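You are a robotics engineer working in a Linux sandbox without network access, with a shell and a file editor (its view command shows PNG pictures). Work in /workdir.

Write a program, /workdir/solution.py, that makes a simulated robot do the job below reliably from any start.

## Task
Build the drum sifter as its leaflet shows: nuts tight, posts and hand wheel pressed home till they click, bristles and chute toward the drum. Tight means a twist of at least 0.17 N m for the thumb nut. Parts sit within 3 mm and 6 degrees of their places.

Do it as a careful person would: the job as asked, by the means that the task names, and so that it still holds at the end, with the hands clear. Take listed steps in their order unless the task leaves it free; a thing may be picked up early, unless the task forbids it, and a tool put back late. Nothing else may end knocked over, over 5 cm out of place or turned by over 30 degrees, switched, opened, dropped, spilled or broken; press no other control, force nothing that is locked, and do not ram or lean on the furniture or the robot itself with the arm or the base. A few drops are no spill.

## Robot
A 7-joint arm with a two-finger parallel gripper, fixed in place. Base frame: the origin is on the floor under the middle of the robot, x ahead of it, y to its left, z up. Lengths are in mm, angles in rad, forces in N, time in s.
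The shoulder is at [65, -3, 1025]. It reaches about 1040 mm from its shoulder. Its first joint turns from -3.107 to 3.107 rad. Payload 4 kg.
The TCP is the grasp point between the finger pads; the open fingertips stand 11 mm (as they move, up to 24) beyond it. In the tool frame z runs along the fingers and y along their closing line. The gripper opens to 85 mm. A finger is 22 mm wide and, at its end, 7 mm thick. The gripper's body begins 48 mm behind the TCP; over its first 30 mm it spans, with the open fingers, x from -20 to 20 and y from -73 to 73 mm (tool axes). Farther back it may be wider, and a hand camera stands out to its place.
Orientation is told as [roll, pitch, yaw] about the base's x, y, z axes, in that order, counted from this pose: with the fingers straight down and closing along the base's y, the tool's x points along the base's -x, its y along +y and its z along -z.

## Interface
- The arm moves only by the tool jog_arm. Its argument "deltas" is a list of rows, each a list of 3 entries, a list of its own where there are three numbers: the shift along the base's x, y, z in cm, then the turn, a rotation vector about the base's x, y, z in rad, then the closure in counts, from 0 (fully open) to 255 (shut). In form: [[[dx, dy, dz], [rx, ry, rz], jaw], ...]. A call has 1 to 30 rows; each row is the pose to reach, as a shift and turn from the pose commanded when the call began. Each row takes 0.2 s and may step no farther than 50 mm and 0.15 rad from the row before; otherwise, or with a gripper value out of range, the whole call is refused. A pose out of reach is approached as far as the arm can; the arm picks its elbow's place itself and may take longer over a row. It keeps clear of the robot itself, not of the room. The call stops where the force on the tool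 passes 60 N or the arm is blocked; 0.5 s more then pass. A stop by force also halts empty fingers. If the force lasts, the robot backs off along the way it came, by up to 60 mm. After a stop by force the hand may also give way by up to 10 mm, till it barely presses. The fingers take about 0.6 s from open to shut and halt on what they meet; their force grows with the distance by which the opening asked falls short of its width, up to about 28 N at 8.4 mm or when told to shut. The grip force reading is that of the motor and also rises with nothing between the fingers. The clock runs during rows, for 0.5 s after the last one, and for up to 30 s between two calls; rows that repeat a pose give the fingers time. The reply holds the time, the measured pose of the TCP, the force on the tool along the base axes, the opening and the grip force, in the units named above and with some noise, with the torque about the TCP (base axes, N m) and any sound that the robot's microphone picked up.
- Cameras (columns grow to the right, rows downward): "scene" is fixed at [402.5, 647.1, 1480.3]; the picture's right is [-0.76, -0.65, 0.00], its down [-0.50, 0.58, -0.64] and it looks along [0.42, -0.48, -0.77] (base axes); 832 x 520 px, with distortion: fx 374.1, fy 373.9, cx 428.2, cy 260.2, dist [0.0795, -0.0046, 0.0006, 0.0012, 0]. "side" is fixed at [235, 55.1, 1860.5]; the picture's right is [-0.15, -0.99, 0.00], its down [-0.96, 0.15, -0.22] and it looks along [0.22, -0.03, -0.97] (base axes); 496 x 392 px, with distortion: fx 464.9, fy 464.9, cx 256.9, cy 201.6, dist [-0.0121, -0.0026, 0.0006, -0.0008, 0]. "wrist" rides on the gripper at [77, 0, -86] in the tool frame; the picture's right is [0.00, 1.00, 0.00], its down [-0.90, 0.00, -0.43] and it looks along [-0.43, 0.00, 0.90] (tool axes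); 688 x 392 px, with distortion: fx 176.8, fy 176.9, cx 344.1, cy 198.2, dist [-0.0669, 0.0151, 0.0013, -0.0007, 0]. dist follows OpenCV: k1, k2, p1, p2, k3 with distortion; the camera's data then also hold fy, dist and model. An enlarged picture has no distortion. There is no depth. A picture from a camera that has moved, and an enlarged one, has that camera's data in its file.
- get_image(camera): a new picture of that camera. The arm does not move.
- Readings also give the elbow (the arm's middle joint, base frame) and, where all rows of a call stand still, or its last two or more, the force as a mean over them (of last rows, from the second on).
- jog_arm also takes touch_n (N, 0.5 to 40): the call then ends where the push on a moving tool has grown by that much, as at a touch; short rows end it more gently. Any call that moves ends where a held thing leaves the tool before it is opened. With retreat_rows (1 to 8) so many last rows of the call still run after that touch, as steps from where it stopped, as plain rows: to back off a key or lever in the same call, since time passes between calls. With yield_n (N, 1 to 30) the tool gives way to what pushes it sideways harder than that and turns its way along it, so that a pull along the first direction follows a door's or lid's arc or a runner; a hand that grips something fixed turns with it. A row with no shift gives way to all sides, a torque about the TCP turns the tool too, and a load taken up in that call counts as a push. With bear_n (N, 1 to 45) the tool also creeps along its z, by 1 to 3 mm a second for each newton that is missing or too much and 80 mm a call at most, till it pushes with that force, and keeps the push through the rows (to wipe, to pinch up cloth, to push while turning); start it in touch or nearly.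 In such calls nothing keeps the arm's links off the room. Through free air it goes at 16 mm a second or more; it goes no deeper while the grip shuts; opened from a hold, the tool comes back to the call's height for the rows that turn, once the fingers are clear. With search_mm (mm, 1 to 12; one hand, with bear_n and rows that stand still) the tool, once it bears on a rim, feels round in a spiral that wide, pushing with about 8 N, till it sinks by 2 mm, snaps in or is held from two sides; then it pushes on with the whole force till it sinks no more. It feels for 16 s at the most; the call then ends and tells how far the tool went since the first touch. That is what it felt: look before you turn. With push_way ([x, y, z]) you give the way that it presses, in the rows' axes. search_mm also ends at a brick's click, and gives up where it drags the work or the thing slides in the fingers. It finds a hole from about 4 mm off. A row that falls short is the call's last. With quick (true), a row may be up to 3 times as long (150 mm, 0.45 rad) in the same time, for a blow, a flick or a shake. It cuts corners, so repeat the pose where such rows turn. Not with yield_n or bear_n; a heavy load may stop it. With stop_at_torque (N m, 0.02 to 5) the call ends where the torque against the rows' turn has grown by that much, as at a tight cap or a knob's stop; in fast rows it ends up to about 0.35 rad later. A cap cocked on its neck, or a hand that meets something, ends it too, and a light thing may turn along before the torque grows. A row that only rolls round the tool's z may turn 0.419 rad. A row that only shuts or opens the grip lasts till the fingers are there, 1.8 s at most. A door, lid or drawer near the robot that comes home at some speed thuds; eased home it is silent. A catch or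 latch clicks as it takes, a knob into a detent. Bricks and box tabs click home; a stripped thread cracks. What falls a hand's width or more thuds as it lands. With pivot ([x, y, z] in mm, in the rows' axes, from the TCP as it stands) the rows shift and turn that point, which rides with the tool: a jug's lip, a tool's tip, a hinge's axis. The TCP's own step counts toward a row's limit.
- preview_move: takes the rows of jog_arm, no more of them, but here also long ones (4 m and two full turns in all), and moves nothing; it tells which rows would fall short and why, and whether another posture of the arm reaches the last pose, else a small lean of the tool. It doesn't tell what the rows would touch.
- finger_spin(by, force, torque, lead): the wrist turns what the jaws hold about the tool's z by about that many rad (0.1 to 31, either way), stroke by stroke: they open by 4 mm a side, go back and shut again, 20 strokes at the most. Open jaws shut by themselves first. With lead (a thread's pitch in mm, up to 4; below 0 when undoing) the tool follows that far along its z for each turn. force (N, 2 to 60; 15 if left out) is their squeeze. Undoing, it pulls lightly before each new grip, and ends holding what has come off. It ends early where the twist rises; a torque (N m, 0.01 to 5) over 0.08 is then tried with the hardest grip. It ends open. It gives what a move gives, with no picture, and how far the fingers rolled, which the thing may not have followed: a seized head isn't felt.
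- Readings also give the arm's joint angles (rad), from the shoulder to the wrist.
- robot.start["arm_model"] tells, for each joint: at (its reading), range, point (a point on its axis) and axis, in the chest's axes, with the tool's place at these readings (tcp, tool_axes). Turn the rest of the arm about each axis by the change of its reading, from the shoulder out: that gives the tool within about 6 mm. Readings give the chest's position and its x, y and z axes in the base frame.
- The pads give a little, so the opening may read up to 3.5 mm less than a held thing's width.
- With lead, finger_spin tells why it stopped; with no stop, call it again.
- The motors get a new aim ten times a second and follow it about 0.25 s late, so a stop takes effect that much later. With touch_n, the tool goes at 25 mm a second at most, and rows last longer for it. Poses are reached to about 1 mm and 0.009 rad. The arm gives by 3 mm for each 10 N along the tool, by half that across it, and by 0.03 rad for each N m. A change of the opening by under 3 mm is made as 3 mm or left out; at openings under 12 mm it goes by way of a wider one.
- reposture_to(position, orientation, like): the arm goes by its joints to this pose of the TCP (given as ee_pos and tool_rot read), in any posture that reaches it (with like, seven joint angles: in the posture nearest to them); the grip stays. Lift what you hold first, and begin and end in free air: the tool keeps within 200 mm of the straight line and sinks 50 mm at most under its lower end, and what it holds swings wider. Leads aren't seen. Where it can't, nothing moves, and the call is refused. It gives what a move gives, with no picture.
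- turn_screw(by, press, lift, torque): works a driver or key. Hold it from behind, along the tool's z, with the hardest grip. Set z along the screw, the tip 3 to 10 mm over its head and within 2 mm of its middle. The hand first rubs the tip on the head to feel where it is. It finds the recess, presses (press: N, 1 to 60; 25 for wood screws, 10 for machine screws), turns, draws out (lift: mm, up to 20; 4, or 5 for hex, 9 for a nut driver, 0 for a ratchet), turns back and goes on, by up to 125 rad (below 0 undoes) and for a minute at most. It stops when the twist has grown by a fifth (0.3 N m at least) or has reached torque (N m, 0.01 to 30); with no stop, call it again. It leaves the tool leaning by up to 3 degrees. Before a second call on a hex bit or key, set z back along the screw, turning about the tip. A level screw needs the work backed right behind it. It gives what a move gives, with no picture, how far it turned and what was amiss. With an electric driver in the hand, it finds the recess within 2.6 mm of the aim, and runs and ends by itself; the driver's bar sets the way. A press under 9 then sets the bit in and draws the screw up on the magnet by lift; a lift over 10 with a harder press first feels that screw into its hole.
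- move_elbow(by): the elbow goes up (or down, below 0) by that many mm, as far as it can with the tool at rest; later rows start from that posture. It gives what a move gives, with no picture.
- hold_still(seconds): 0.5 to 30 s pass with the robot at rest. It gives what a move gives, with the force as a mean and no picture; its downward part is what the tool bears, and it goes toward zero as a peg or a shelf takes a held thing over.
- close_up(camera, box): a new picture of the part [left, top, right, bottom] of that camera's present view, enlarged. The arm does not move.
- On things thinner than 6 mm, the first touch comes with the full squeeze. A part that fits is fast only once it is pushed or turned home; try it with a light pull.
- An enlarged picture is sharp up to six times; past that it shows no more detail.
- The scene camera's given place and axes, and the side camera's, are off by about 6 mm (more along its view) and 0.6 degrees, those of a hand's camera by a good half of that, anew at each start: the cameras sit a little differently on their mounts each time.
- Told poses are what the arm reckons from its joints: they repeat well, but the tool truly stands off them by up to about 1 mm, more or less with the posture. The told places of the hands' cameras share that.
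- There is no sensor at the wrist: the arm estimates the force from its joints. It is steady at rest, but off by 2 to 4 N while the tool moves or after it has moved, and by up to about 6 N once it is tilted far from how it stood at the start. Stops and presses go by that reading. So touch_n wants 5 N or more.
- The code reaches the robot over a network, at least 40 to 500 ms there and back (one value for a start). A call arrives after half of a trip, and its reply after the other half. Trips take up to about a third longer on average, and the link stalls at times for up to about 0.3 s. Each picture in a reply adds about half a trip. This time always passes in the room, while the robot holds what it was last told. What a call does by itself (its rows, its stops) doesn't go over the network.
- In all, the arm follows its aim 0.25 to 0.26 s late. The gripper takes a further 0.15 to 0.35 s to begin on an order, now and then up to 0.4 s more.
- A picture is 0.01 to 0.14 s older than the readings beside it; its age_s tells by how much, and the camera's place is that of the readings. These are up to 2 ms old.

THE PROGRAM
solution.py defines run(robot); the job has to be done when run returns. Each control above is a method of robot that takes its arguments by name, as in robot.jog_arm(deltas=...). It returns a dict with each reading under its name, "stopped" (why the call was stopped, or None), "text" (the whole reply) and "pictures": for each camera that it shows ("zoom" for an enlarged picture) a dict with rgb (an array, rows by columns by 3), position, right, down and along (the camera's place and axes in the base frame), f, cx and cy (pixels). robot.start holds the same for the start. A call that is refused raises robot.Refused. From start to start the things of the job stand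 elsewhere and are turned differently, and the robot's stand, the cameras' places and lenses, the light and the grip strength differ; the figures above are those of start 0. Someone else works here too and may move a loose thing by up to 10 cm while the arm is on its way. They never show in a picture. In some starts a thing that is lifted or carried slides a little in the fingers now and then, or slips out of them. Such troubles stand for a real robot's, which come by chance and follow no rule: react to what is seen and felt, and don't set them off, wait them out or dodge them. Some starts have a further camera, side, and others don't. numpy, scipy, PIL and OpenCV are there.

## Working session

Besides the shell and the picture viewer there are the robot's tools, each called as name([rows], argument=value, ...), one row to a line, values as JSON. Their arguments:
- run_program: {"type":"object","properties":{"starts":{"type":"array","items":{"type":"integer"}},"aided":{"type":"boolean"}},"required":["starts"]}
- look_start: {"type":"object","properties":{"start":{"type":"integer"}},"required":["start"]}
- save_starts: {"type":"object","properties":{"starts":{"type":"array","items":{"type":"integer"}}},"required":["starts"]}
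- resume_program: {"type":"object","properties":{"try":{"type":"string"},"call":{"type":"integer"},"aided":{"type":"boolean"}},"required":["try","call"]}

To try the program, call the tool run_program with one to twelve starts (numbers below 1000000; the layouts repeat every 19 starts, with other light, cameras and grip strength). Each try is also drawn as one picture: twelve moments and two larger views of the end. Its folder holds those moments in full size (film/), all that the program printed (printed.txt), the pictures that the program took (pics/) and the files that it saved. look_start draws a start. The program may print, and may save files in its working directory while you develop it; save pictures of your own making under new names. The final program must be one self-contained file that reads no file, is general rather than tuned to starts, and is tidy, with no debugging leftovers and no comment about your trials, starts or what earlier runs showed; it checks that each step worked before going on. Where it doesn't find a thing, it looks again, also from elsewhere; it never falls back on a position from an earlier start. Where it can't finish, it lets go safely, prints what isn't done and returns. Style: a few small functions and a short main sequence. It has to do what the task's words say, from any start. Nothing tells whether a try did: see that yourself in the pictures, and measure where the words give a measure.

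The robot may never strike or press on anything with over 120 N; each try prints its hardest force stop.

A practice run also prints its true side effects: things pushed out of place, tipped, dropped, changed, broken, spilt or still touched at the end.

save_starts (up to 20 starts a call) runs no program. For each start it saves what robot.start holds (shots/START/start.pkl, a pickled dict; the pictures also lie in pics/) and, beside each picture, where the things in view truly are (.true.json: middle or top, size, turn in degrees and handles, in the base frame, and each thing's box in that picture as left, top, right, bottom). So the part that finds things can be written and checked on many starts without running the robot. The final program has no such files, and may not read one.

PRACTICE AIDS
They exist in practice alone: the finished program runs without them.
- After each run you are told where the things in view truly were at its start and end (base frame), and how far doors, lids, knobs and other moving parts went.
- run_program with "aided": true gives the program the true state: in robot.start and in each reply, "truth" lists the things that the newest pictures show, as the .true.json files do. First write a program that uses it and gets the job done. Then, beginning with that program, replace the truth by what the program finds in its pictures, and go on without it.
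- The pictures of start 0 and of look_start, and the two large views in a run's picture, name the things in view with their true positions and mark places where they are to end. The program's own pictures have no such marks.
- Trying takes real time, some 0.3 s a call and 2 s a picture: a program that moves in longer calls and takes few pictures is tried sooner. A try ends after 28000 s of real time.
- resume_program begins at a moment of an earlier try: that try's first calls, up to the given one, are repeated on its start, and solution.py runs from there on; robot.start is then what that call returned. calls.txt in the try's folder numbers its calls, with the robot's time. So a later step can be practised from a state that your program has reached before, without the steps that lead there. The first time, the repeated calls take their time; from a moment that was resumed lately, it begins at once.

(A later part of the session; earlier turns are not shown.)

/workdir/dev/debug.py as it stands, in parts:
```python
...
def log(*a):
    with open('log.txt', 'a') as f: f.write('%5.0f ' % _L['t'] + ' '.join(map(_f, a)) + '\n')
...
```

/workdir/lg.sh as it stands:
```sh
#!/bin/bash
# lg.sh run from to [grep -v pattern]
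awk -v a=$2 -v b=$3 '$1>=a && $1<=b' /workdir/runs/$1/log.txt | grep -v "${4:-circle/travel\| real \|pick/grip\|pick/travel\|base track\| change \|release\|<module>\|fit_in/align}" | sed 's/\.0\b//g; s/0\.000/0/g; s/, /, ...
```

View /workdir/pics/a.png

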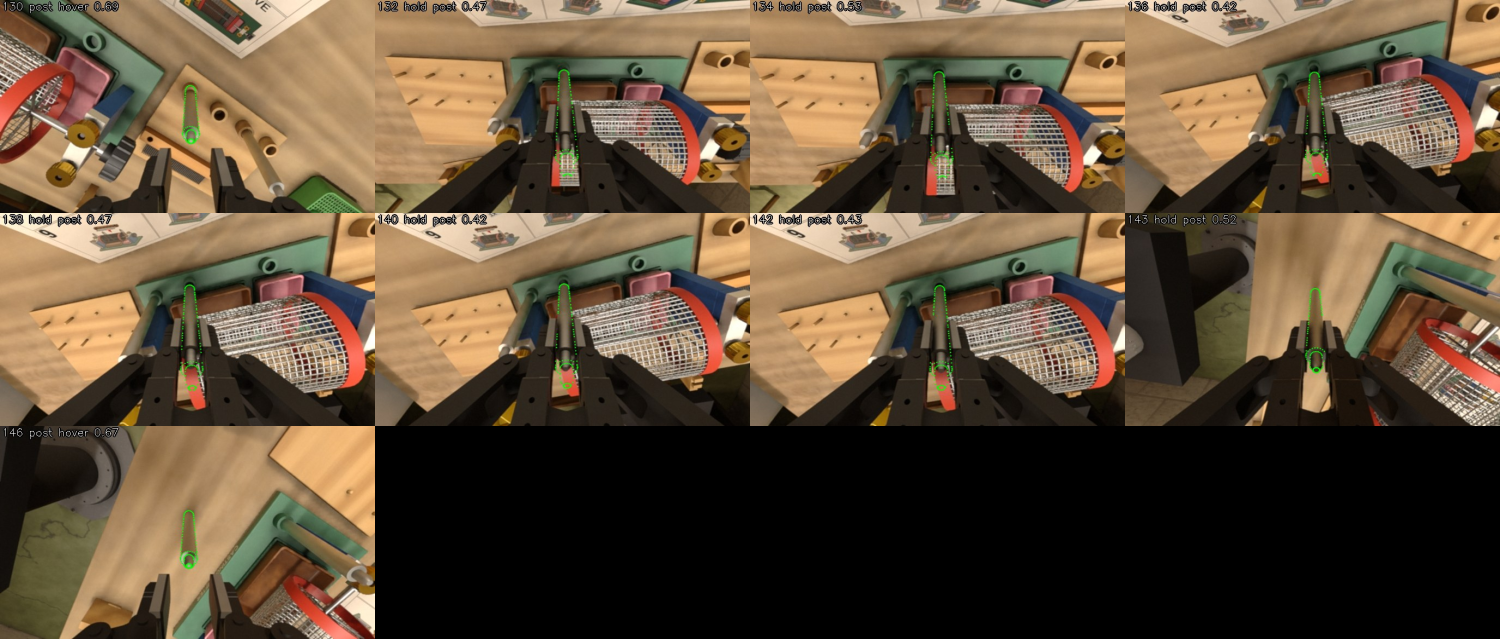

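```bash
cd /workdir; ./lg.sh 022_start23 1776 1800 'circle/travel\| real \|found base\|straighten\|change\|goal\|lay/advance\|fit_in/align' 230 | head -12; for r in runs/0{17,18,19,22}*; do grep -B2 "LOST" $r/log.txt | grep -v "goal\|real" | cut -c1-215 | sed "s|^|${r:5} |; s/ q \[[^]]*\]//"; done; cat /tmp/a.txt /tmp/b.txt
```

```text
 1776   . pick/travel [404.7,204.4,939.2] F [0.6,2,0.5] w 25.6 q [-0.4,0.2,1,1.4] 
 1776 found post hover [0.67] <405.2 204.7 740 | 0 0 -1.055> moved [0.1,0.2,0.2] pics [146]
 1780   . handle/pick [405.3,204.5,879.5] F [0.9,2.3,3.7] w 25.6 q [-0.4,0.2,0.8,1.4] 
 1781   . handle/pick [405.2,204.5,854.4] F [-1,3,4] w 25.6 q [-0.3,0.2,0.7,1.3] 
 1783   . pick/grip [405.1,204.6,854.5] F [-0.4,3.7,2.6] w 14.1 q [-0.3,0.2,0.7,1.3] 
 1784   . handle [405.3,204.6,889.9] F [1.7,0.5,-0.1] w 14.1 q [-0.4,0.2,0.8,1.4] 
 1786   . align/travel [453.9,205.1,946.5] F [-0.1,3.5,1.7] w 0 q [-0.3,0.1,1.1,1.1] stopped in row 5: the held thing left the tool
 1786 LOST post <453.3 205.8 739.8 | 0 0.009 -1.488>
 1787   . release/grip [453.9,205.1,946.1] F [0.8,2.9,1.7] w 20.8 q [-0.3,0.1,1.1,1.1] 
 1788   . handle/release [454,204.9,996.7] F [-2.6,2.1,0.9] w 20.8 q [-0.3,0.1,1.2,1.1] heard: thud
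 1794 found post 115 [0.23,0.01] <530.6 156.9 759.7 | 0.701 0.426 -1.590> moved [62.6,-96.5,0.7] pics [147,148]
017_start3   890   . align/travel [553.3, 265.4, 953.5] F [0.0, 1.6, -0.2] w 0 stopped in row 3: the held thing left the tool
017_start3   890 LOST nut <547.4 266.6 740.5 | 0.305 -0.011 2.764>
018_start14   484   . travel/straighten [556.9, -134.7, 808.9] F [-1.0, 1.3, -1.4] w 0 out of reach, approached as far as the arm can: row 1
018_start14   484   . align/travel [556.9, -134.6, 816.7] F [0.5, 0.4, -1.2] w 0 stopped in row 1: the held thing left the tool
018_start14   484 LOST brush <569.9 -135.4 740.3 | 0.002 -0.000 -1.656>
019_start14   178   . align/travel [636.2, 256.9, 939.2] F [-0.7, -1.5, -2.9] w 0 stopped in row 16: the held thing left the tool
019_start14   178 LOST post <635.7 257.4 740.2 | 0.003 0.001 2.080>
019_start14 --
019_start14   469   . align/travel [581.5, -41.6, 927.3] F [-1.5, 0.0, -2.8] w 3.2 stopped in row 6: the held thing left the tool
019_start14   469 LOST brush <594.5 -42.4 740.6 | -0.003 -0.005 -1.633>
019_start14 --
019_start14   515   . pick/grip [531.7, -70.7, 779.4] F [-0.2, 1.2, 1.6] w 44 
019_start14   516   . <module> [532.1, -70.3, 809.2] F [-0.5, 1.0, -2.3] w 32.8 stopped in row 5: the held thing left the tool
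019_start14   516 LOST brush <546.1 -68.9 745.1 | 0.079 0.017 -1.617>
019_start4   592   . pick/grip [549.4, 395.5, 780.3] F [-0.2, -1.5, 0.3] w 22.8 
019_start4   594   . <module> [549.8, 395.8, 815.8] F [0.0, -1.4, -0.9] w 0 stopped in row 5: the held thing left the tool
019_start4   594 LOST nut <549.8 396.0 740.1 | 0.000 -0.000 1.701>
022_start23   995   . pick/grip [405.1, 203.0, 769.3] F [0.0, 1.0, 1.6] w 22.1 
022_start23   996   . handle [405.6, 204.0, 803.9] F [-1.3, 0.9, -0.7] w 0 stopped in row 5: the held thing left the tool
022_start23   996 LOST nut <405.5 203.9 739.8 | 0.003 0.001 -2.621>
022_start23 --
022_start23  1786   . align/travel [453.9, 205.1, 946.5] F [-0.1, 3.5, 1.7] w 0 stopped in row 5: the held thing left the tool
022_start23  1786 LOST post <453.3 205.8 739.8 | 0.000 0.009 -1.488>
022_start37  1928   . pick/grip [517.6, 221.6, 777.1] F [1.0, 0.2, -0.2] w 43.9 stops so far: 1
022_start37  1930   . handle [517.8, 222.1, 807.7] F [1.3, 0.8, -2.0] w 14 stops so far: 1 stopped in row 5: the held thing left the tool
022_start37  1930 LOST brush <526.7 231.6 740.1 | 0.000 0.000 -0.804>
start12 l62 s62 s67 s53 d52 k70 k68 n69 n67 n59 n65 w61 p67 p63 p52 p38 b65 h63 t112
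start3 l64 s68 s73 s74 d58 k71 k73 n79 n78 n77 n60 w63 p70 p63 p59 p55 b69 h72 t80
start13 l47 s49 s56 s58 d51 k53 k53 n67 n57 n54 n49 w46 p57 p54 p44 p31 b63 h60 t78
start14 l61 s65 s64 s58 d56 k67 k65 n76 n74 n73 n70 w70 p58 p55 p53 p49 b68 h61 t75
start6 l47 s51 s52 s47 d49 k61 k51 n61 n57 n53 n46 w60 p54 p51 p45 p33 b57 h60 t83
start24 l51 s59 s67 s65 d54 k66 k66 n71 n73 n69 n68 w60 p67 p62 p57 p49 b67 h66 t77
start26 l49 s50 s55 s61 d48 k62 k59 n69 n66 n60 n52 w58 p60 p56 p44 p44 b64 h57 t78
start34 l53 s60 s64 s58 d56 k64 k63 n72 n68 n68 n66 w66 p64 p61 p60 p36 b63 h66 t84
start35 l59 s64 s59 s60^180 d55 k67 k53 n70 n69 n67 n61 w63 p63 p63 p57 p49 b63 h66 t83
start36 l57 s59 s59 s60 d52 k65 k58 n74 n71 n68 n51 w53 p51 p47 p39 p34 b63 h64 t74
start20 l60 s60 s60 s53^180 d51 k59 k57 n69 n67 n58 n55 w52 p70 p63 p52 p36 b57 h68 t77
start21 l57 s63 s54 s57 d54 k55 k48 n71 n69 n68 n60 w53 p55 p47 p47 p39 b61 h64 t86
start23 l51 s55 s58 s55 d49 k60 k55^43 n65 n60 n62 n45 w51 p53 p51 p47 p46 b59 h60 t75
start27 l55 s57 s65 s60 d61 k73 k63 n73 n72 n71 n67 w69 p68 p63 p54 p56 b59 h64 t76
start30 l64 s66 s69 s67 d56 k71 k67 n64 n63 n62 n38 w59 p61 p60 p56 p43 b68 h67 t74
```

```bash
cd /workdir; python3 - <<'E'
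import glob,re,numpy as np
for f in sorted(glob.glob('runs/01[7-9]*/log.txt')+glob.glob('runs/022*/log.txt')):
    part='';out=[];t0=0;k=0
    for l in open(f):
        if 'PART' in l: part=l.split('PART ')[1].split(' <')[0]
        if 'pick/grip' in l: t0=float(l.split()[0]);k=0
        m=re.search(r'hold (\d) (\S+) <(\S+) (\S+) (\S+) \| (\S+) (\S+) (\S+)> pic (\d+)',l)
        if m:
            v=np.array(m.groups()[2:8],float);k+=1
            if np.hypot(v[0],v[2])>3.2 or abs(v[4])>.07: out.append('%s#%d(%s) x%.0f z%.0f r%.2f'%(part,k,m[9],v[0],v[2],v[4]))
    if out: print(f[5:16],'; '.join(out))
E
cat /tmp/a.txt | tail -4
```

```text
017_start12 nut#1(80) x3 z-3 r-0.12; nut#1(95) x3 z-1 r-0.01; nut#1(103) x2 z-5 r-0.01; nut#1(122) x2 z-4 r-0.02; nut#1(135) x2 z-7 r0.02
017_start13 post#4(23) x-73 z38 r-0.24
017_start14 post#1(4) x16 z-48 r-1.03; post#4(10) x-20 z40 r0.06; post#6(14) x-54 z37 r1.40
017_start17 nut#1(110) x2 z-1 r0.26; nut#1(121) x3 z-2 r-0.01; wheel#1(147) x3 z-2 r0.00
018_start1/ post#2(81) x-2 z4 r0.06
018_start14 hopper#1(76) x-4 z6 r0.02
019_start14 hopper#1(83) x-4 z6 r0.01
019_start4/ stand#1(35) x-3 z6 r-0.04
019_start6/ drum#2(55) x1 z3 r0.03
022_start21 long pan#1(5) x2 z3 r-0.00; wheel#1(100) x4 z-3 r-0.02; wheel#2(102) x-2 z3 r-0.01; post#1(130) x-6 z-6 r0.06
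022_start23 stand#1(23) x-3 z6 r-0.04; post#7(143) x0 z9 r-0.07
start6 l47 s51 s52 s47 d49 k61 k51 n61 n57 n53 n46 w60 p54 p51 p45 p33 b57 h60 t83
start24 l51 s59 s67 s65 d54 k66 k66 n71 n73 n69 n68 w60 p67 p62 p57 p49 b67 h66 t77
start26 l49 s50 s55 s61 d48 k62 k59 n69 n66 n60 n52 w58 p60 p56 p44 p44 b64 h57 t78
start28 l44 s47 s49 s58 d46 k52 k49 n52 n51 n55 n48 w57 p59 p45 p43 p35 b52 h54 t81
```

```bash
cd /workdir && ls && wc -l src/*.py && cat build.sh && cat src/10_head.py src/20_shapes.py
```

```text
build.sh
dev
lg.sh
pics
runs
shots
sm.sh
solution.py
src
start0
sv
tt.py
   71 src/10_head.py
  147 src/20_shapes.py
  179 src/30_view.py
  158 src/40_find.py
  131 src/50_arm.py
  248 src/60_bench.py
  119 src/70_plan.py
  250 src/80_job.py
 1303 total
#!/bin/bash
# usage: build.sh [extra python appended] ; build.sh final
cd /workdir
if [ "$1" = final ]; then cat src/*.py | grep -v '# dev$' > solution.py; else cat src/*.py dev/debug.py > solution.py; echo "$1" >> solution.py; fi
python3 -c "import time;t=time.time();import solution;print('ok',round(time.time()-t,1),'s',len(open('solution.py').readlines()),'lines')"
"""Builds the drum sifter. Lengths are in mm, angles in rad, poses are 4 x 4 matrices."""
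import re
from collections import namedtuple
from functools import cached_property, lru_cache

import cv2
import numpy as np
from numpy import pi
from numpy.linalg import inv, norm
from scipy.spatial import KDTree
from scipy.spatial.transform import Rotation

RANDOM = np.random.default_rng(0)
UP = np.array([0, 0, 1.0])


# ---------------------------------------------------------------- poses

def nudge(step):
    """The pose, or stack of poses, made of a shift and a rotation vector."""
    step = np.asarray(step, float)
    T = np.zeros(step.shape[:-1] + (4, 4))
    T.reshape(-1, 4, 4)[:, :3, :3] = Rotation.from_rotvec(step[..., 3:].reshape(-1, 3)).as_matrix()
    T[..., :3, 3], T[..., 3, 3] = step[..., :3], 1
    return T


def shift(x=0, y=0, z=0):
    return nudge([x, y, z, 0, 0, 0])


def turn(x=0, y=0, z=0):
    return nudge([0, 0, 0, x, y, z])


def steps_about(axis, count):
    """A full circle of turns about x, y or z."""
    return nudge(np.outer(np.arange(count) * 2 * pi / count, np.eye(6)[3 + 'xyz'.index(axis)]))


def product(first, second):
    """Each pose of one stack followed by each of another."""
    return (np.reshape(first, (-1, 1, 4, 4)) @ np.reshape(second, (-1, 4, 4))).reshape(-1, 4, 4)


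def rotvec(T):
    return Rotation.from_matrix(T[..., :3, :3]).as_rotvec()


def apply(T, points):
    return np.asarray(points) @ T[:3, :3].T + T[:3, 3]


def place_of(poses, point=(0, 0, 0)):
    """Where a point of a frame, or of each in a stack, lies."""
    return poses[..., :3, :3] @ np.asarray(point, float) + poses[..., :3, 3]


def unit(v):
    return v / (norm(v, axis=-1, keepdims=True) + 1e-12)


def swing(a, b):
    """The shortest turn that takes direction a to direction b."""
    axis = np.cross(a, b)
    return turn(*unit(axis + [1e-9, 0, 0]) * np.arctan2(norm(axis), np.dot(a, b)))


def about(frame, motion):
    """A motion given in the axes of a frame, as seen from outside."""
    return frame @ motion @ inv(frame)


# ---------------------------------------------------------------- shapes: each loft is a stack of rings

def lathe(profile, x=0, y=0, sides=24):
    a = np.arange(sides) * 2 * pi / sides
    return np.array([np.c_[x + r * np.cos(a), y + r * np.sin(a), np.full(sides, z)] for r, z in profile])


def tub(profile, x=0, y=0):
    """Rounded rectangles: half length, half width, corner radius, height."""
    arc = np.linspace(0, 1, 5 if any(row[2] for row in profile) else 1)
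    corners = [(1, 1), (-1, 1), (-1, -1), (1, -1)]
    return np.array([[(x + sx * (hx - r) + r * np.cos(a), y + sy * (hy - r) + r * np.sin(a), z)
                      for k, (sx, sy) in enumerate(corners) for a in (k + arc) * pi / 2] for hx, hy, r, z in profile])


def block(x0, x1, y0, y1, z0, z1):
    hx, hy = (x1 - x0) / 2, (y1 - y0) / 2
    return tub([(0, 0, 0, z0), (hx, hy, 0, z0), (hx, hy, 0, z1), (0, 0, 0, z1)], x0 + hx, y0 + hy)


def bore(x, y, radius, bottom, top):
    """The two mouths of a hole along z."""
    return [lathe([(radius + 0.1, top), (radius, top), (radius, top - 0.3)], x, y, 16),
            lathe([(radius, bottom + 0.3), (radius, bottom), (radius + 0.1, bottom)], x, y, 16)]


def quads_of(loft):
    following = np.roll(loft, -1, 1)
    return np.stack([loft[:-1], following[:-1], following[1:], loft[1:]], 2)


def areas(quads):
    """Outward normals, as long as the quads are large."""
    return np.cross(quads[..., 2, :] - quads[..., 0, :], quads[..., 3, :] - quads[..., 1, :]) / 2


def folds(loft):
    """Where two quads meet: both ends and both normals."""
    n = unit(areas(quads_of(loft)))
    return np.concatenate([np.stack([loft[1:-1], np.roll(loft, -1, 1)[1:-1], n[:-1], n[1:]], 2).reshape(-1, 4, 3),
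                           np.stack([loft[:-1], loft[1:], np.roll(n, 1, 1), n], 2).reshape(-1, 4, 3)])


def scatter(lofts, count):
    """Random points on the surface, and the normals there."""
    quads = np.concatenate([quads_of(loft).reshape(-1, 4, 3) for loft in lofts])
    size = norm(areas(quads), axis=1)
    q = quads[RANDOM.choice(len(quads), count, p=size / size.sum())]
    s, t = RANDOM.random((2, count, 1))
    return (1 - t) * ((1 - s) * q[:, 0] + s * q[:, 1]) + t * ((1 - s) * q[:, 3] + s * q[:, 2]), unit(areas(q))


class Shape:
    """A rigid shape. Painted lofts have its colour, bare ones only show edges, dull ones only take up room.

    A shiny shape has its colour only where it faces up. One that tips may lie on any of its sides.
    Edges within the telltale box, which show which way round the shape is, count several times.
    """

    def __init__(self, colour, painted, bare=(), dull=(), tips=True, shiny=False, telltale=(0,) * 6):
        self.colour, self.tips, self.least_up = colour, tips, 0.7 if shiny else -2
        lofts = [*painted, *bare, *dull]
        self.quads = np.concatenate([quads_of(loft).reshape(-1, 4, 3) for loft in lofts])
        self.walls = self.quads[norm(areas(self.quads), axis=1) > 100]
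        self.paint, self.paint_normal = np.hstack([scatter([loft], 60) for loft in painted]) if shiny else scatter(painted, 80)
        self.patch = 15 if shiny else np.ptp(self.paint, axis=0).max()
        self._sample_edges(painted, bare, telltale)
        corners = self.quads.reshape(-1, 3)
        self.centre = (corners.min(0) + corners.max(0)) / 2
        self.radius = norm(corners - self.centre, axis=1).max()
        self.corners = np.unique(corners.round(1), axis=0)
        skin = scatter(lofts, int(min(norm(areas(self.quads), axis=1).sum() / 25, 3000)))[0]
        self.cloud = np.concatenate([skin, self.corners, self.edge[self.sharp]])

    def _sample_edges(self, painted, bare, box):
        """Points along the folds, with their direction and the normals of the two faces that meet there."""
        coloured = np.concatenate([folds(loft) for loft in painted])
        rows = np.concatenate([coloured] + [folds(loft) for loft in bare])
        length, flat = norm(rows[:, 1] - rows[:, 0], axis=1), (rows[:, 2] * rows[:, 3]).sum(1)
        counts = np.ceil(length / max(2, np.ptp(self.quads) / 50)).astype(int) * (length > 0.5) * (abs(flat) < 0.9999)
        index = np.arange(len(rows)).repeat(counts)
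        share = np.concatenate([(np.arange(n) + 0.5) / n for n in counts if n])[:, None]
        points = (1 - share) * rows[index, 0] + share * rows[index, 1]
        repeats = 1 + 3 * ((points > box[::2]) & (points < box[1::2])).all(1)
        self.edge, index = points.repeat(repeats, 0), index.repeat(repeats)
        self.tangent, self.normals = unit(rows[index, 1] - rows[index, 0]), rows[index, 2:]
        self.sharp, self.painted = flat[index] < 0.8, index < len(coloured)
        chance = np.where(self.sharp, 1, 0.4) / repeats.repeat(repeats)
        self.few = RANDOM.choice(len(chance), 160, p=chance / chance.sum())


def middles(shape, poses):
    return place_of(poses, shape.centre)


def pan_shape(colour, hx):
    return Shape(colour, [tub([(0, 0, 0, 0), (hx - 4, 46, 6, 0), (hx, 50, 6, 30), (hx - 2.5, 47.5, 3.5, 30),
                               (hx - 6.2, 43.8, 3.5, 2.5), (0, 0, 0, 2.5)])])


def stand_shape():
    outline = [(-40, 0), (40, 0), (40, 100), (7.5, 100), (4.5, 97), (4.5, 90),
               (-4.5, 90), (-4.5, 97), (-7.5, 100), (-40, 100)]
    slab = np.array([[(x, k * y, 50 + k * (z - 50)) for y, z in outline]
                     for x, k in [(-9, 0), (-9, 1), (9, 1), (9, 0)]])
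    return Shape('blue', [slab], bore(0, -27, 4, 0, 100) + bore(0, 27, 4, 0, 100), telltale=(-10, 10, -8, 8, -1, 101))


def drum_shape():
    """The axle lies along x, with its long end ahead."""
    def along_x(profile, sides=24):
        return apply(turn(y=pi / 2), lathe(profile, sides=sides))
    rings = [along_x([(47, a + 1), (47, a), (52, a), (52, a + 12), (47, a + 12), (47, a + 11)], 48) for a in (-75, 63)]
    axle = [along_x([(0, -136), (4, -136), (4, -78)]), along_x([(4, 78), (4, 158), (2.5, 160), (0, 160)])]
    collars = [along_x([(4, a - 3), (8, a - 3), (8, a + 3), (4, a + 3)]) for a in (-106, 106, 138)]
    return Shape('red', rings, axle + collars, [along_x([(49, -63), (49, 63)])], telltale=(134, 161, -9, 9, -9, 9))


def hopper_shape():
    box = tub([(25.5, 26.5, 2.5, -2), (28, 29, 5, -2), (28, 29, 5, 39), (25.5, 26.5, 2.5, 39), (25.5, 26.5, 2.5, 5)])
    chute = apply(shift(0, 0, -10) @ turn(y=pi / 4), block(0, 34, -14, 14, -7, 7))
    return Shape('yellow', [box, block(-23, -1, -72, 72, -10, -3)],
                 bore(-12, -60, 5, -10, -3) + bore(-12, 60, 5, -10, -3), [chute])


PLATE, ROD_TIP = 18, 142.5
RODS = [(x, y) for x in (-120, 120) for y in (-27, 27)]
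SOCKETS = [(-120, 60), (-120, -60), (-60, 68), (60, 68)]
FRAMES = [(-36, 61), (70, 29)]
BASE = Shape('teal', [block(-149.5, 149.5, -84.25, 84.25, 0, PLATE)],
             [lathe([(11, PLATE), (11, 34), (7.25, 34), (7.25, 33.7)], x, y) for x, y in SOCKETS]
             + [lathe([(3, PLATE), (3, ROD_TIP - 1.5), (2, ROD_TIP), (0, ROD_TIP)], x, y, 12) for x, y in RODS]
             + [tub([(hx + 2, 51, 0, PLATE), (hx + 2, 51, 0, 23), (hx, 49, 0, 23), (hx, 49, 0, PLATE)], x) for x, hx in FRAMES],
             tips=False)
LONG_PAN, SHORT_PAN = pan_shape('brown', 62), pan_shape('pink', 30)
STAND, DRUM, HOPPER = stand_shape(), drum_shape(), hopper_shape()
KEEPER = Shape('white', [block(-9, 9, -40, 40, 0, 12)], bore(0, -27, 4, 0, 12) + bore(0, 27, 4, 0, 12))
NUT = Shape('yellow', [lathe([(3.2, 0.3), (3.2, 0), (6.5, 0), (6.5, 5), (11.6, 5), (11.6, 15), (3.2, 15), (3.2, 14.7)])])
WHEEL = Shape('black', [lathe([(0, 0), (9, 0), (9, 7), (22, 7), (24, 9), (24, 23), (22, 25), (0, 25)])])
POST = Shape('grey', [lathe([(7, 137.4), (7, 138), (4, 138), (4, 146.5), (2, 150), (0, 150)]),
                      lathe([(0, 0), (7, 0), (7, 137.4)])], shiny=True)
BRUSH = Shape('black', [block(-55, 55, -35, -9, 6.5, 11.5)],
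              [block(-74, 74, -9, 9, 0, 18)] + bore(-60, 0, 4.7, 0, 18) + bore(60, 0, 4.7, 0, 18))
SHEET = tub([(0, 0, 0, 0), *[(210, 0.5, 0, z) for z in np.linspace(0, 297, 16)], (0, 0, 0, 297)])
LEAFLET = Shape('white', [apply(turn(x=-pi / 6), SHEET)], dull=[block(-212, 212, 3, 200, 0, 1)], tips=False)
```

```bash
cd /workdir && cat src/30_view.py src/40_find.py
```

```text
# ---------------------------------------------------------------- pictures

COLOURS = {  # by redness, yellowness and lightness, each counted from the table's wood
    'teal': lambda r, y, v: (r < -0.28) & (abs(y + 0.1) < 0.22),
    'blue': lambda r, y, v: (r < -0.1) & (y < -0.4),
    'pink': lambda r, y, v: (abs(r - 0.28) < 0.28) & (y < -0.13) & (r - y > 0.28),
    'red': lambda r, y, v: (r > 0.42) & (y < 0.3),
    'brown': lambda r, y, v: (abs(r - 0.45 * y - 0.18) < 0.11) & (abs(y - 0.2) < 0.35),
    'yellow': lambda r, y, v: (r > -0.17) & (y - r > 0.3) & (y + 0.25 * v > 0.2),
    'white': lambda r, y, v: (abs(r + 0.2) < 0.16) & (abs(y + 0.23) < 0.14) & (v > 0),
    'black': lambda r, y, v: (abs(r + 0.13) < 0.15) & (abs(y + 0.2) < 0.16) & (v < 0.1),
    'grey': lambda r, y, v: (abs(r + 0.17) < 0.15) & (abs(y + 0.22) < 0.16) & (v > -0.9),
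    'wood': lambda r, y, v: (abs(r - 0.4 * y) < 0.07) & (abs(y - 0.11) < 0.2)}


def hues(rgb):
    return np.log(rgb.astype('f4') + 8) @ np.array([[1, -1, 0], [0, 1, -1], [1 / 3] * 3], 'f4').T


def wood_of(pictures):
    """The commonest light hue."""
    samples = np.concatenate([hues(picture['rgb'][::6, ::6]).reshape(-1, 3) for picture in pictures])
    wood = np.median(samples[samples[:, 2] > np.median(samples[:, 2])], 0)
    for _ in range(3):
        wood = np.median(samples[norm((samples - wood) * [1, 1, 0.2], axis=1) < 0.1], 0)
    return wood


def blurred(image, blur):
    return cv2.GaussianBlur(image.astype('f4'), (0, 0), blur)


def sample(image, uv):
    return cv2.remap(image, uv.astype('f4'), None, cv2.INTER_LINEAR)


def camera_pose(picture):
    axes = np.array([picture['right'], picture['down'], picture['along']]).T
    return nudge([*picture['position'], *Rotation.from_matrix(axes).as_rotvec()])


class View:
    """An enlarged picture of the wrist camera; mount is the error of that camera's told place."""

    def __init__(self, picture, mount, wood, hand=np.zeros((0, 4, 3))):
        self.f, self.middle = float(picture['f']), np.array([picture['cx'], picture['cy']], 'f4')
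        self.told = camera_pose(picture)
        self.camera, self.maps = self.told @ mount, {}
        self.screens, self.fingers = apply(inv(self.camera), hand), len(hand)
        self.rgb, self.hue = picture['rgb'], hues(blurred(picture['rgb'], 0.8)) - wood
        self.log = blurred(np.log(self.rgb + 20.0), 0.6)

    def mask(self, colour):
        return COLOURS[colour](*self.hue.transpose(2, 0, 1))

    @cached_property
    def ridges(self):
        """The thinned edges: their strength times the cosine and sine of twice their direction."""
        dx, dy = (cv2.Sobel(self.log, -1, *order, scale=0.25) for order in ((1, 0), (0, 1)))
        thin = cv2.Canny((dx * 1000).astype('i2'), (dy * 1000).astype('i2'), 40, 60, L2gradient=True) > 0
        tensor = np.dstack([(dx * dx - dy * dy).sum(2), 2 * (dx * dy).sum(2)])
        return tensor * (thin / (norm(tensor, axis=2) + 0.12 ** 2))[..., None].astype('f4')

    def spots(self, shape):
        """The shape's colour, counting less amid a patch that is too large for the shape."""
        mask = self.mask(shape.colour).astype('f4')
        return mask * np.clip(1.6 - 1.6 * cv2.blur(mask, (int(shape.patch * self.f / 170),) * 2), 0.03, 1)

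    def clues(self, shape, blur):
        """Blurred maps of the edges, one of the shape's colour and one that is full all over, in thousandths."""
        if (shape, blur) not in self.maps:
            edges, tint = blurred(self.ridges, blur) * blur * 2.5, blurred(self.spots(shape), blur)
            edges /= np.maximum(norm(edges, axis=2, keepdims=True), 1)
            self.maps[shape, blur] = (1000 * np.dstack([edges, tint, np.ones_like(tint)])).astype('i2')
        return self.maps[shape, blur]

    def pixels(self, points):
        return points[..., :2] * (self.f / np.maximum(points[..., 2:], 1)) + self.middle

    def shows(self, points, radius=0):
        """Whether points, given in the camera's axes, lie within a radius of what the picture shows."""
        half = np.array(self.rgb.shape[1::-1]) / 2
        beyond = (abs(self.pixels(points) - half) - half + 3).max(-1)
        return (beyond * points[..., 2] < radius * self.f) & (points[..., 2] > 20)

    def screen(self, shape, T):
        """Takes note of a thing that may hide others."""
        self.screens = np.concatenate([self.screens, apply(inv(self.camera) @ T, shape.walls)])

    def erase(self, shape, T):
        """Takes a known thing's colours out, so that it isn't taken for another."""
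        quads = apply(inv(self.camera) @ T, shape.quads)
        for quad in self.pixels(quads[(quads[..., 2] > 20).all(1) & self.shows(quads, 100).any(1)]).round().astype('i4'):
            cv2.polylines(cv2.fillConvexPoly(self.hue, quad, (0, 0, 0)), [quad], True, (0, 0, 0), 4)

    def bares(self, shape, poses):
        """At which of the poses the middle of the shape is in the picture, and behind nothing but the hand."""
        points = apply(inv(self.camera), middles(shape, poses))
        bare = self.shows(points, shape.radius * 0.7)
        bare[bare] = ~hidden(points[bare], self.screens[self.fingers:])
        return bare

    def steps(self, uv, normal, reach):
        """Offsets and weights of the steps in colour along short lines across expected edges."""
        along = np.arange(-reach - 2, reach + 3.0)
        grid = (uv[:, None, None] + along[:, None, None] * normal[:, None, None]
                + np.array([[-1.2], [0], [1.2]]) * (normal[:, ::-1] * [1, -1])[:, None, None])
        lines = cv2.remap(self.log, grid.astype('f4').reshape(len(uv), -1, 2), None, cv2.INTER_LINEAR,
                          borderMode=cv2.BORDER_REPLICATE).reshape(len(uv), len(along), 3, 3).mean(2)
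        slope = norm(lines[:, 2:] - lines[:, :-2], axis=2)
        a, b, c = slope[:, :-2], slope[:, 1:-1], slope[:, 2:]
        offset = along[2:-2] + np.clip(0.5 * (a - c) / np.minimum(a - 2 * b + c, -1e-6), -0.5, 0.5)
        return offset, np.where((b > a) & (b >= c), b * b / (b * b + 0.12 ** 2), 0)


def hidden(points, quads):
    """Which points lie behind some quad, seen from the origin."""
    normal = unit(areas(quads))
    level = (normal * quads[:, 0]).sum(1)
    quads, normal, level = (a[level < 0].astype('f4') for a in (quads, normal, level))
    points = points.T.astype('f4')
    covered = normal @ points < level[:, None] - 0.8
    for k in range(4):
        covered &= np.cross(quads[:, k], quads[:, (k + 1) % 4]) @ points <= 0
    return covered.any(0)


def in_sight(shape, view, M, points, facing):
    """Indices of the points that the view shows of the shape at M in its axes, thinned out as they face it less."""
    points = apply(M, points)
    index = np.flatnonzero((facing > np.arange(len(points)) * 0.618 % 1) & view.shows(points))
    return index[~hidden(points[index], np.concatenate([apply(M, shape.quads), view.screens]))]


def outline(shape, view, M):
    """The edge points in sight, their pixels, and the directions across the edges there."""
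    rays = unit(inv(M)[:3, 3] - shape.edge)
    a, b = np.einsum('nkj,nj->kn', shape.normals, rays) > 0
    facing = np.where(shape.sharp, a | b, a != b) * 1.2 * norm(np.cross(rays, shape.tangent), axis=1)
    index = in_sight(shape, view, M, shape.edge, facing)
    points = shape.edge[index]
    uv = view.pixels(apply(M, points))
    return points, uv, unit(view.pixels(apply(M, points + 0.1 * shape.tangent[index])) - uv)[:, ::-1] * [1, -1]


def fit(sightings, place, spread, reaches=(6, 3, 2)):
    """The parameters x at which the edges of (shape, view) pairs, put at place(x), match their pictures."""
    spread = np.array(spread, float) + 1e-6
    x = np.zeros(len(spread))
    for reach in reaches:
        seen = [(k, view, *outline(shape, view, M)) for k, ((shape, view), M) in enumerate(zip(sightings, place(x)))]
        seen = [item for item in seen if len(item[2])]
        if not seen:
            break

        def moved(x):
            M = place(x)
            return np.concatenate([((view.pixels(apply(M[k], points)) - uv) * normal).sum(1)
                                   for k, view, points, uv, normal in seen])
        offset, weight = map(np.concatenate, zip(*[view.steps(uv, n, reach + 1) for _, view, _, uv, n in seen]))
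        now = moved(x)
        slopes = np.array([(moved(x + 1e-3 * step) - now) / 1e-3 for step in np.diag(spread)]).T
        for blur in np.geomspace(reach / 2, max(reach / 6, 0.7), 8):
            error = offset - moved(x)[:, None]
            share = weight * np.exp(-0.5 * (error / blur) ** 2)
            share /= (share.sum(1, keepdims=True) + 0.15) * 8 * blur ** 2
            stiffness = (slopes.T * share.sum(1)) @ slopes + np.eye(len(x))
            x = x + spread * np.linalg.solve(stiffness, slopes.T @ (share * error).sum(1) - x / spread)
    return x


def refine(shape, T, views, spread, frame=None, reaches=(6, 3, 2)):
    """Fits a pose; spread tells how far it may shift and turn in the axes of a frame, by default about its middle."""
    frame = shift(*apply(T, shape.centre)) if frame is None else frame
    eyes, inner = np.reshape([inv(view.camera) @ frame for view in views], (-1, 4, 4)), inv(frame) @ T
    x = fit([(shape, view) for view in views], lambda x: eyes @ (nudge(x) @ inner), spread, reaches)
    return frame @ nudge(x) @ inner


# ---------------------------------------------------------------- finding shapes

RESTS = np.array([turn(), turn(x=pi), turn(x=pi / 2), turn(x=-pi / 2), turn(y=pi / 2), turn(y=-pi / 2)])
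FLIPS = product(steps_about('z', 4), RESTS)


def lowest(shape, poses):
    return (poses[..., 2, :3] @ shape.corners.T).min(-1) + poses[..., 2, 3]


def guesses(shape, view, levels):
    """Poses at rest on one of the levels that put a painted point on a pixel of the shape's colour."""
    uv = RANDOM.permutation(np.argwhere(view.spots(shape) ** 2 > RANDOM.random(view.rgb.shape[:2]))[:, ::-1])[:12000]
    n, eye = len(uv), view.camera[:3, 3]
    angles = RANDOM.normal(size=(n, 3)) * [0.3, 0.3, 0] * (RANDOM.random((n, 1)) < 0.2 * shape.tips)
    T = nudge(np.c_[np.zeros((n, 3)), angles]) @ nudge(np.c_[np.zeros((n, 5)), RANDOM.uniform(-pi, pi, n)])
    T = T @ RESTS[RANDOM.choice(6, n, p=[0.5] + [0.1] * 5) * shape.tips]
    T[:, 2, 3] = RANDOM.choice(levels, n) - lowest(shape, T)
    spots = ((T[:, 2, :3] @ shape.paint_normal.T > shape.least_up) * RANDOM.random((n, len(shape.paint)))).argmax(1)
    points = np.einsum('nij,nj->ni', T[:, :3, :3], shape.paint[spots]) + T[:, :3, 3]
    rays = np.c_[(uv - view.middle) / view.f, np.ones(n)] @ view.camera[:3, :3].T
    points -= eye + rays * ((points[:, 2] - eye[2]) / np.minimum(rays[:, 2], -0.1))[:, None]
    T[:, :2, 3] = -points[:, :2]
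    return T[view.bares(shape, T)]


def mean_of(values, shown, chosen):
    return (values * chosen).sum(1) / ((shown * chosen).sum(1) + 2)


def rate(shape, poses, views, blur):
    """How well each of many poses agrees with the pictures: edges along its own, its colour within and not around."""
    if len(poses) > 1500:
        return np.concatenate([rate(shape, half, views, blur) for half in np.array_split(poses, 2)])
    total, weight = np.zeros((2, len(poses)))
    edge, normals, sharp = shape.edge[shape.few], shape.normals[shape.few], shape.sharp[shape.few]
    points = np.concatenate([edge, edge + shape.tangent[shape.few], edge + 6 * unit(normals.sum(1)), shape.paint])
    points, cuts = np.c_[points, np.ones(len(points))].T.astype('f4'), len(edge) * np.arange(1, 4)
    for view in views:
        near = view.bares(shape, poses)
        if not near.any():
            continue
        M = (inv(view.camera) @ poses[near]).astype('f4')
        eye = -np.einsum('nji,nj->ni', M[:, :3, :3], M[:, :3, 3])
        uv, ahead, around, within = np.split(view.pixels((M[:, :3] @ points).transpose(0, 2, 1)), cuts, 1)
        (cos2, sin2, _, shown), around, within = (
            sample(view.clues(shape, blur), pixels).transpose(2, 0, 1) * np.float32(0.001) for pixels in (uv, around, within))
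        a, b, facing = (eye @ n.T > (n * p).sum(1) for n, p in
                        [(normals[:, 0], edge), (normals[:, 1], edge), (shape.paint_normal, shape.paint)])
        dx, dy = (ahead - uv).transpose(2, 0, 1)
        match = np.maximum((cos2 * (dy * dy - dx * dx) - 2 * sin2 * dx * dy) / (dx * dx + dy * dy + 1e-6), -0.2)
        colour = (mean_of(*within[2:], facing & (poses[near, 2, :3] @ shape.paint_normal.T > shape.least_up))
                  - 0.8 * mean_of(*around[2:], (a != b) & shape.painted[shape.few]))
        total[near] += shown.mean(1) * colour.clip(0) * (mean_of(match, shown, np.where(sharp, a | b, a != b)) + blur / 20)
        weight[near] += shown.mean(1)
    return total / (weight + 1.5)


def distinct(shape, poses, scores, count):
    """The best poses, no two of which look alike."""
    R = poses[:, :3, :3]
    spread = R @ np.cov(shape.edge.T) @ R.transpose(0, 2, 1) / shape.radius
    marks = np.c_[middles(shape, poses), place_of(poses, shape.paint.mean(0)), spread.reshape(-1, 9)]
    order, kept = np.argsort(-scores), []
    while len(order) and len(kept) < count:
        kept.append(order[0])
        order = order[norm(marks[order] - marks[order[0]], axis=1) > shape.radius / 6 + 1]
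    return poses[kept]


def climb(shape, poses, views, levels, freedom, frame=np.eye(4)):
    """Shakes the poses, ever less, and keeps what rates better; freedom tells how often along and about a frame's axes."""
    for size in np.geomspace(1, 0.1, 14) * (3 + shape.radius / 6):
        steps = RANDOM.normal(size=(len(poses), 24, 6)) * size * np.repeat([1, 1.5 / shape.radius], 3)
        steps *= RANDOM.random(steps.shape) < freedom
        steps[:, 0] = 0
        motions, centres = about(shift(*-place_of(frame)) @ frame, nudge(steps)), middles(shape, poses)[:, None]
        motions[..., :3, 3] += centres - (motions[..., :3, :3] @ centres[..., None])[..., 0]
        trials = motions @ poses[:, None]
        low = lowest(shape, trials)
        trials[..., 2, 3] += np.clip(low, min(levels) - 3, max(levels) + 5) - low
        scores = rate(shape, trials.reshape(-1, 4, 4), views, 3 if size > 2.5 else 1.5).reshape(len(poses), -1)
        poses = trials[np.arange(len(poses)), scores.argmax(1)]
    return poses, scores.max(1)


def support(shape, T, views, trust=0.2):
    """From 0 to 1: how far the pictures bear out the edges and, where it isn't taken on trust, the colour."""
    scores, weights = [], []
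    for view in views:
        M = inv(view.camera) @ T
        points, uv, normal = outline(shape, view, M)
        facing = 1.5 * (unit(inv(M)[:3, 3] - shape.paint) * shape.paint_normal).sum(1)
        paint = shape.paint[in_sight(shape, view, M, shape.paint, facing * (shape.paint_normal @ T[2, :3] > shape.least_up))]
        if len(points) > 5:
            tint = sample(view.clues(shape, 1.5), view.pixels(apply(M, paint))[None])[..., 2].mean() if len(paint) else 0
            offset, weight = view.steps(uv, normal, 3)
            match = (weight * np.exp(-0.5 * (offset / (0.5 + 0.4 * view.f / norm(middles(shape, M)))) ** 2)).max(1)
            scores.append(match.mean() * min(trust + tint / 1000, 1))
            weights.append(len(points) / shape.sharp.sum())
    return np.dot(scores, weights) / (sum(weights) + 0.1)


def settle(shape, T, views):
    """The fitted pose and its support; the shape is taken to rest on a face unless the pictures say otherwise."""
    views = [view for view in views if view.shows(middles(shape, inv(view.camera) @ T), shape.radius / 2)]
    free = refine(shape, T, views, [4, 4, 4] + [4 / shape.radius * shape.tips] * 2 + [4 / shape.radius])
    axes = np.concatenate([free[:3, :3].T, -free[:3, :3].T])
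    level = about(shift(*middles(shape, free)), swing(axes[axes[:, 2].argmax()], UP)) @ free
    level = refine(shape, level, views, [2, 2, 2, 0, 0, 2 / shape.radius], reaches=(4, 2))
    found = (level, support(shape, level, views)), (free, support(shape, free, views) * (0.98 - 2.5 / shape.radius))
    return max(found, key=lambda f: f[1])


def find(shape, views, levels, allowed):
    """The best of the allowed poses, and its support."""
    poses = np.concatenate([guesses(shape, view, levels) for view in views])
    poses = RANDOM.permutation(poses[allowed(poses)])[:15000]
    if not len(poses):
        return None, 0
    freedom = [0.6, 0.6, 0.3, 0.3 * shape.tips, 0.3 * shape.tips, 0.6]
    poses, scores = climb(shape, distinct(shape, poses, rate(shape, poses, views, 3), 40), views, levels, freedom)
    flips = about(shift(*shape.paint.mean(0)), FLIPS if shape.tips else FLIPS[::6])
    poses = product(distinct(shape, poses, scores * allowed(poses), 6), flips)
    poses, scores = climb(shape, distinct(shape, poses, rate(shape, poses, views, 3), 24), views, levels, freedom)
    found = [settle(shape, T, views) for T in distinct(shape, poses, scores * allowed(poses), 5)]
    for view in views:
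        view.maps.clear()
    return max(((T, score * allowed(T[None])[0]) for T, score in found), key=lambda f: f[1])


def find_held(shape, T, view, pads):
    """The pose of a thing that was at T between the pads, and may have slid or swung there; and its support."""
    freedom = np.array([0.7, 0, 0.7, 0, 0.7, 0])
    steps = RANDOM.normal(size=(4000, 6)) * [16, 0, 10, 0, 0.3, 0] * (RANDOM.random((4000, 6)) < freedom)
    poses = about(pads, nudge(steps)) @ T
    poses, scores = climb(shape, distinct(shape, poses, rate(shape, poses, [view], 6), 16), [view], (0, 9999), freedom, pads)
    poses = [refine(shape, T, [view], [1.5, 0.7, 1, 0.01, 0.015, 0.01], pads, (8, 4, 2))] + [
        refine(shape, pose, [view], [3, 0.7, 3, 0.02, 0.06, 0.02], pads, (10, 6, 3, 2))
        for pose in [T, *distinct(shape, poses, scores, 4)]]
    slips = about(inv(pads), poses @ inv(T))
    odds = np.r_[1, 0.85 / (1 + (norm(place_of(slips), axis=1) / 60) ** 2 + norm(rotvec(slips), axis=1) ** 2)[1:]]
    found = [(pose, support(shape, pose, [view], 0.6) * odd) for pose, odd in zip(poses, odds)]
    log_hold(shape, T, view, pads, found)  # dev
    return max(found, key=lambda f: f[1])


def calibrate(base, views, known):
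    """The error of the camera's told place, and the base's pose, that suit the views and the known (shape, view, pose)."""
    eyes, fixed = inv([view.told for view in views]), [inv(view.told) @ T for _, view, T in known]

    def place(x):
        return inv(nudge(x[:6])) @ np.array([*eyes @ base @ nudge([*x[6:9], 0, 0, x[9]]), *fixed])
    x = fit([(BASE, view) for view in views] + [sighting[:2] for sighting in known], place,
            [3] * 3 + [0.006] * 3 + [8] * 3 + [0.02], (20, 14, 9, 6, 3, 2))
    return nudge(x[:6]), base @ nudge([*x[6:9], 0, 0, x[9]])
```

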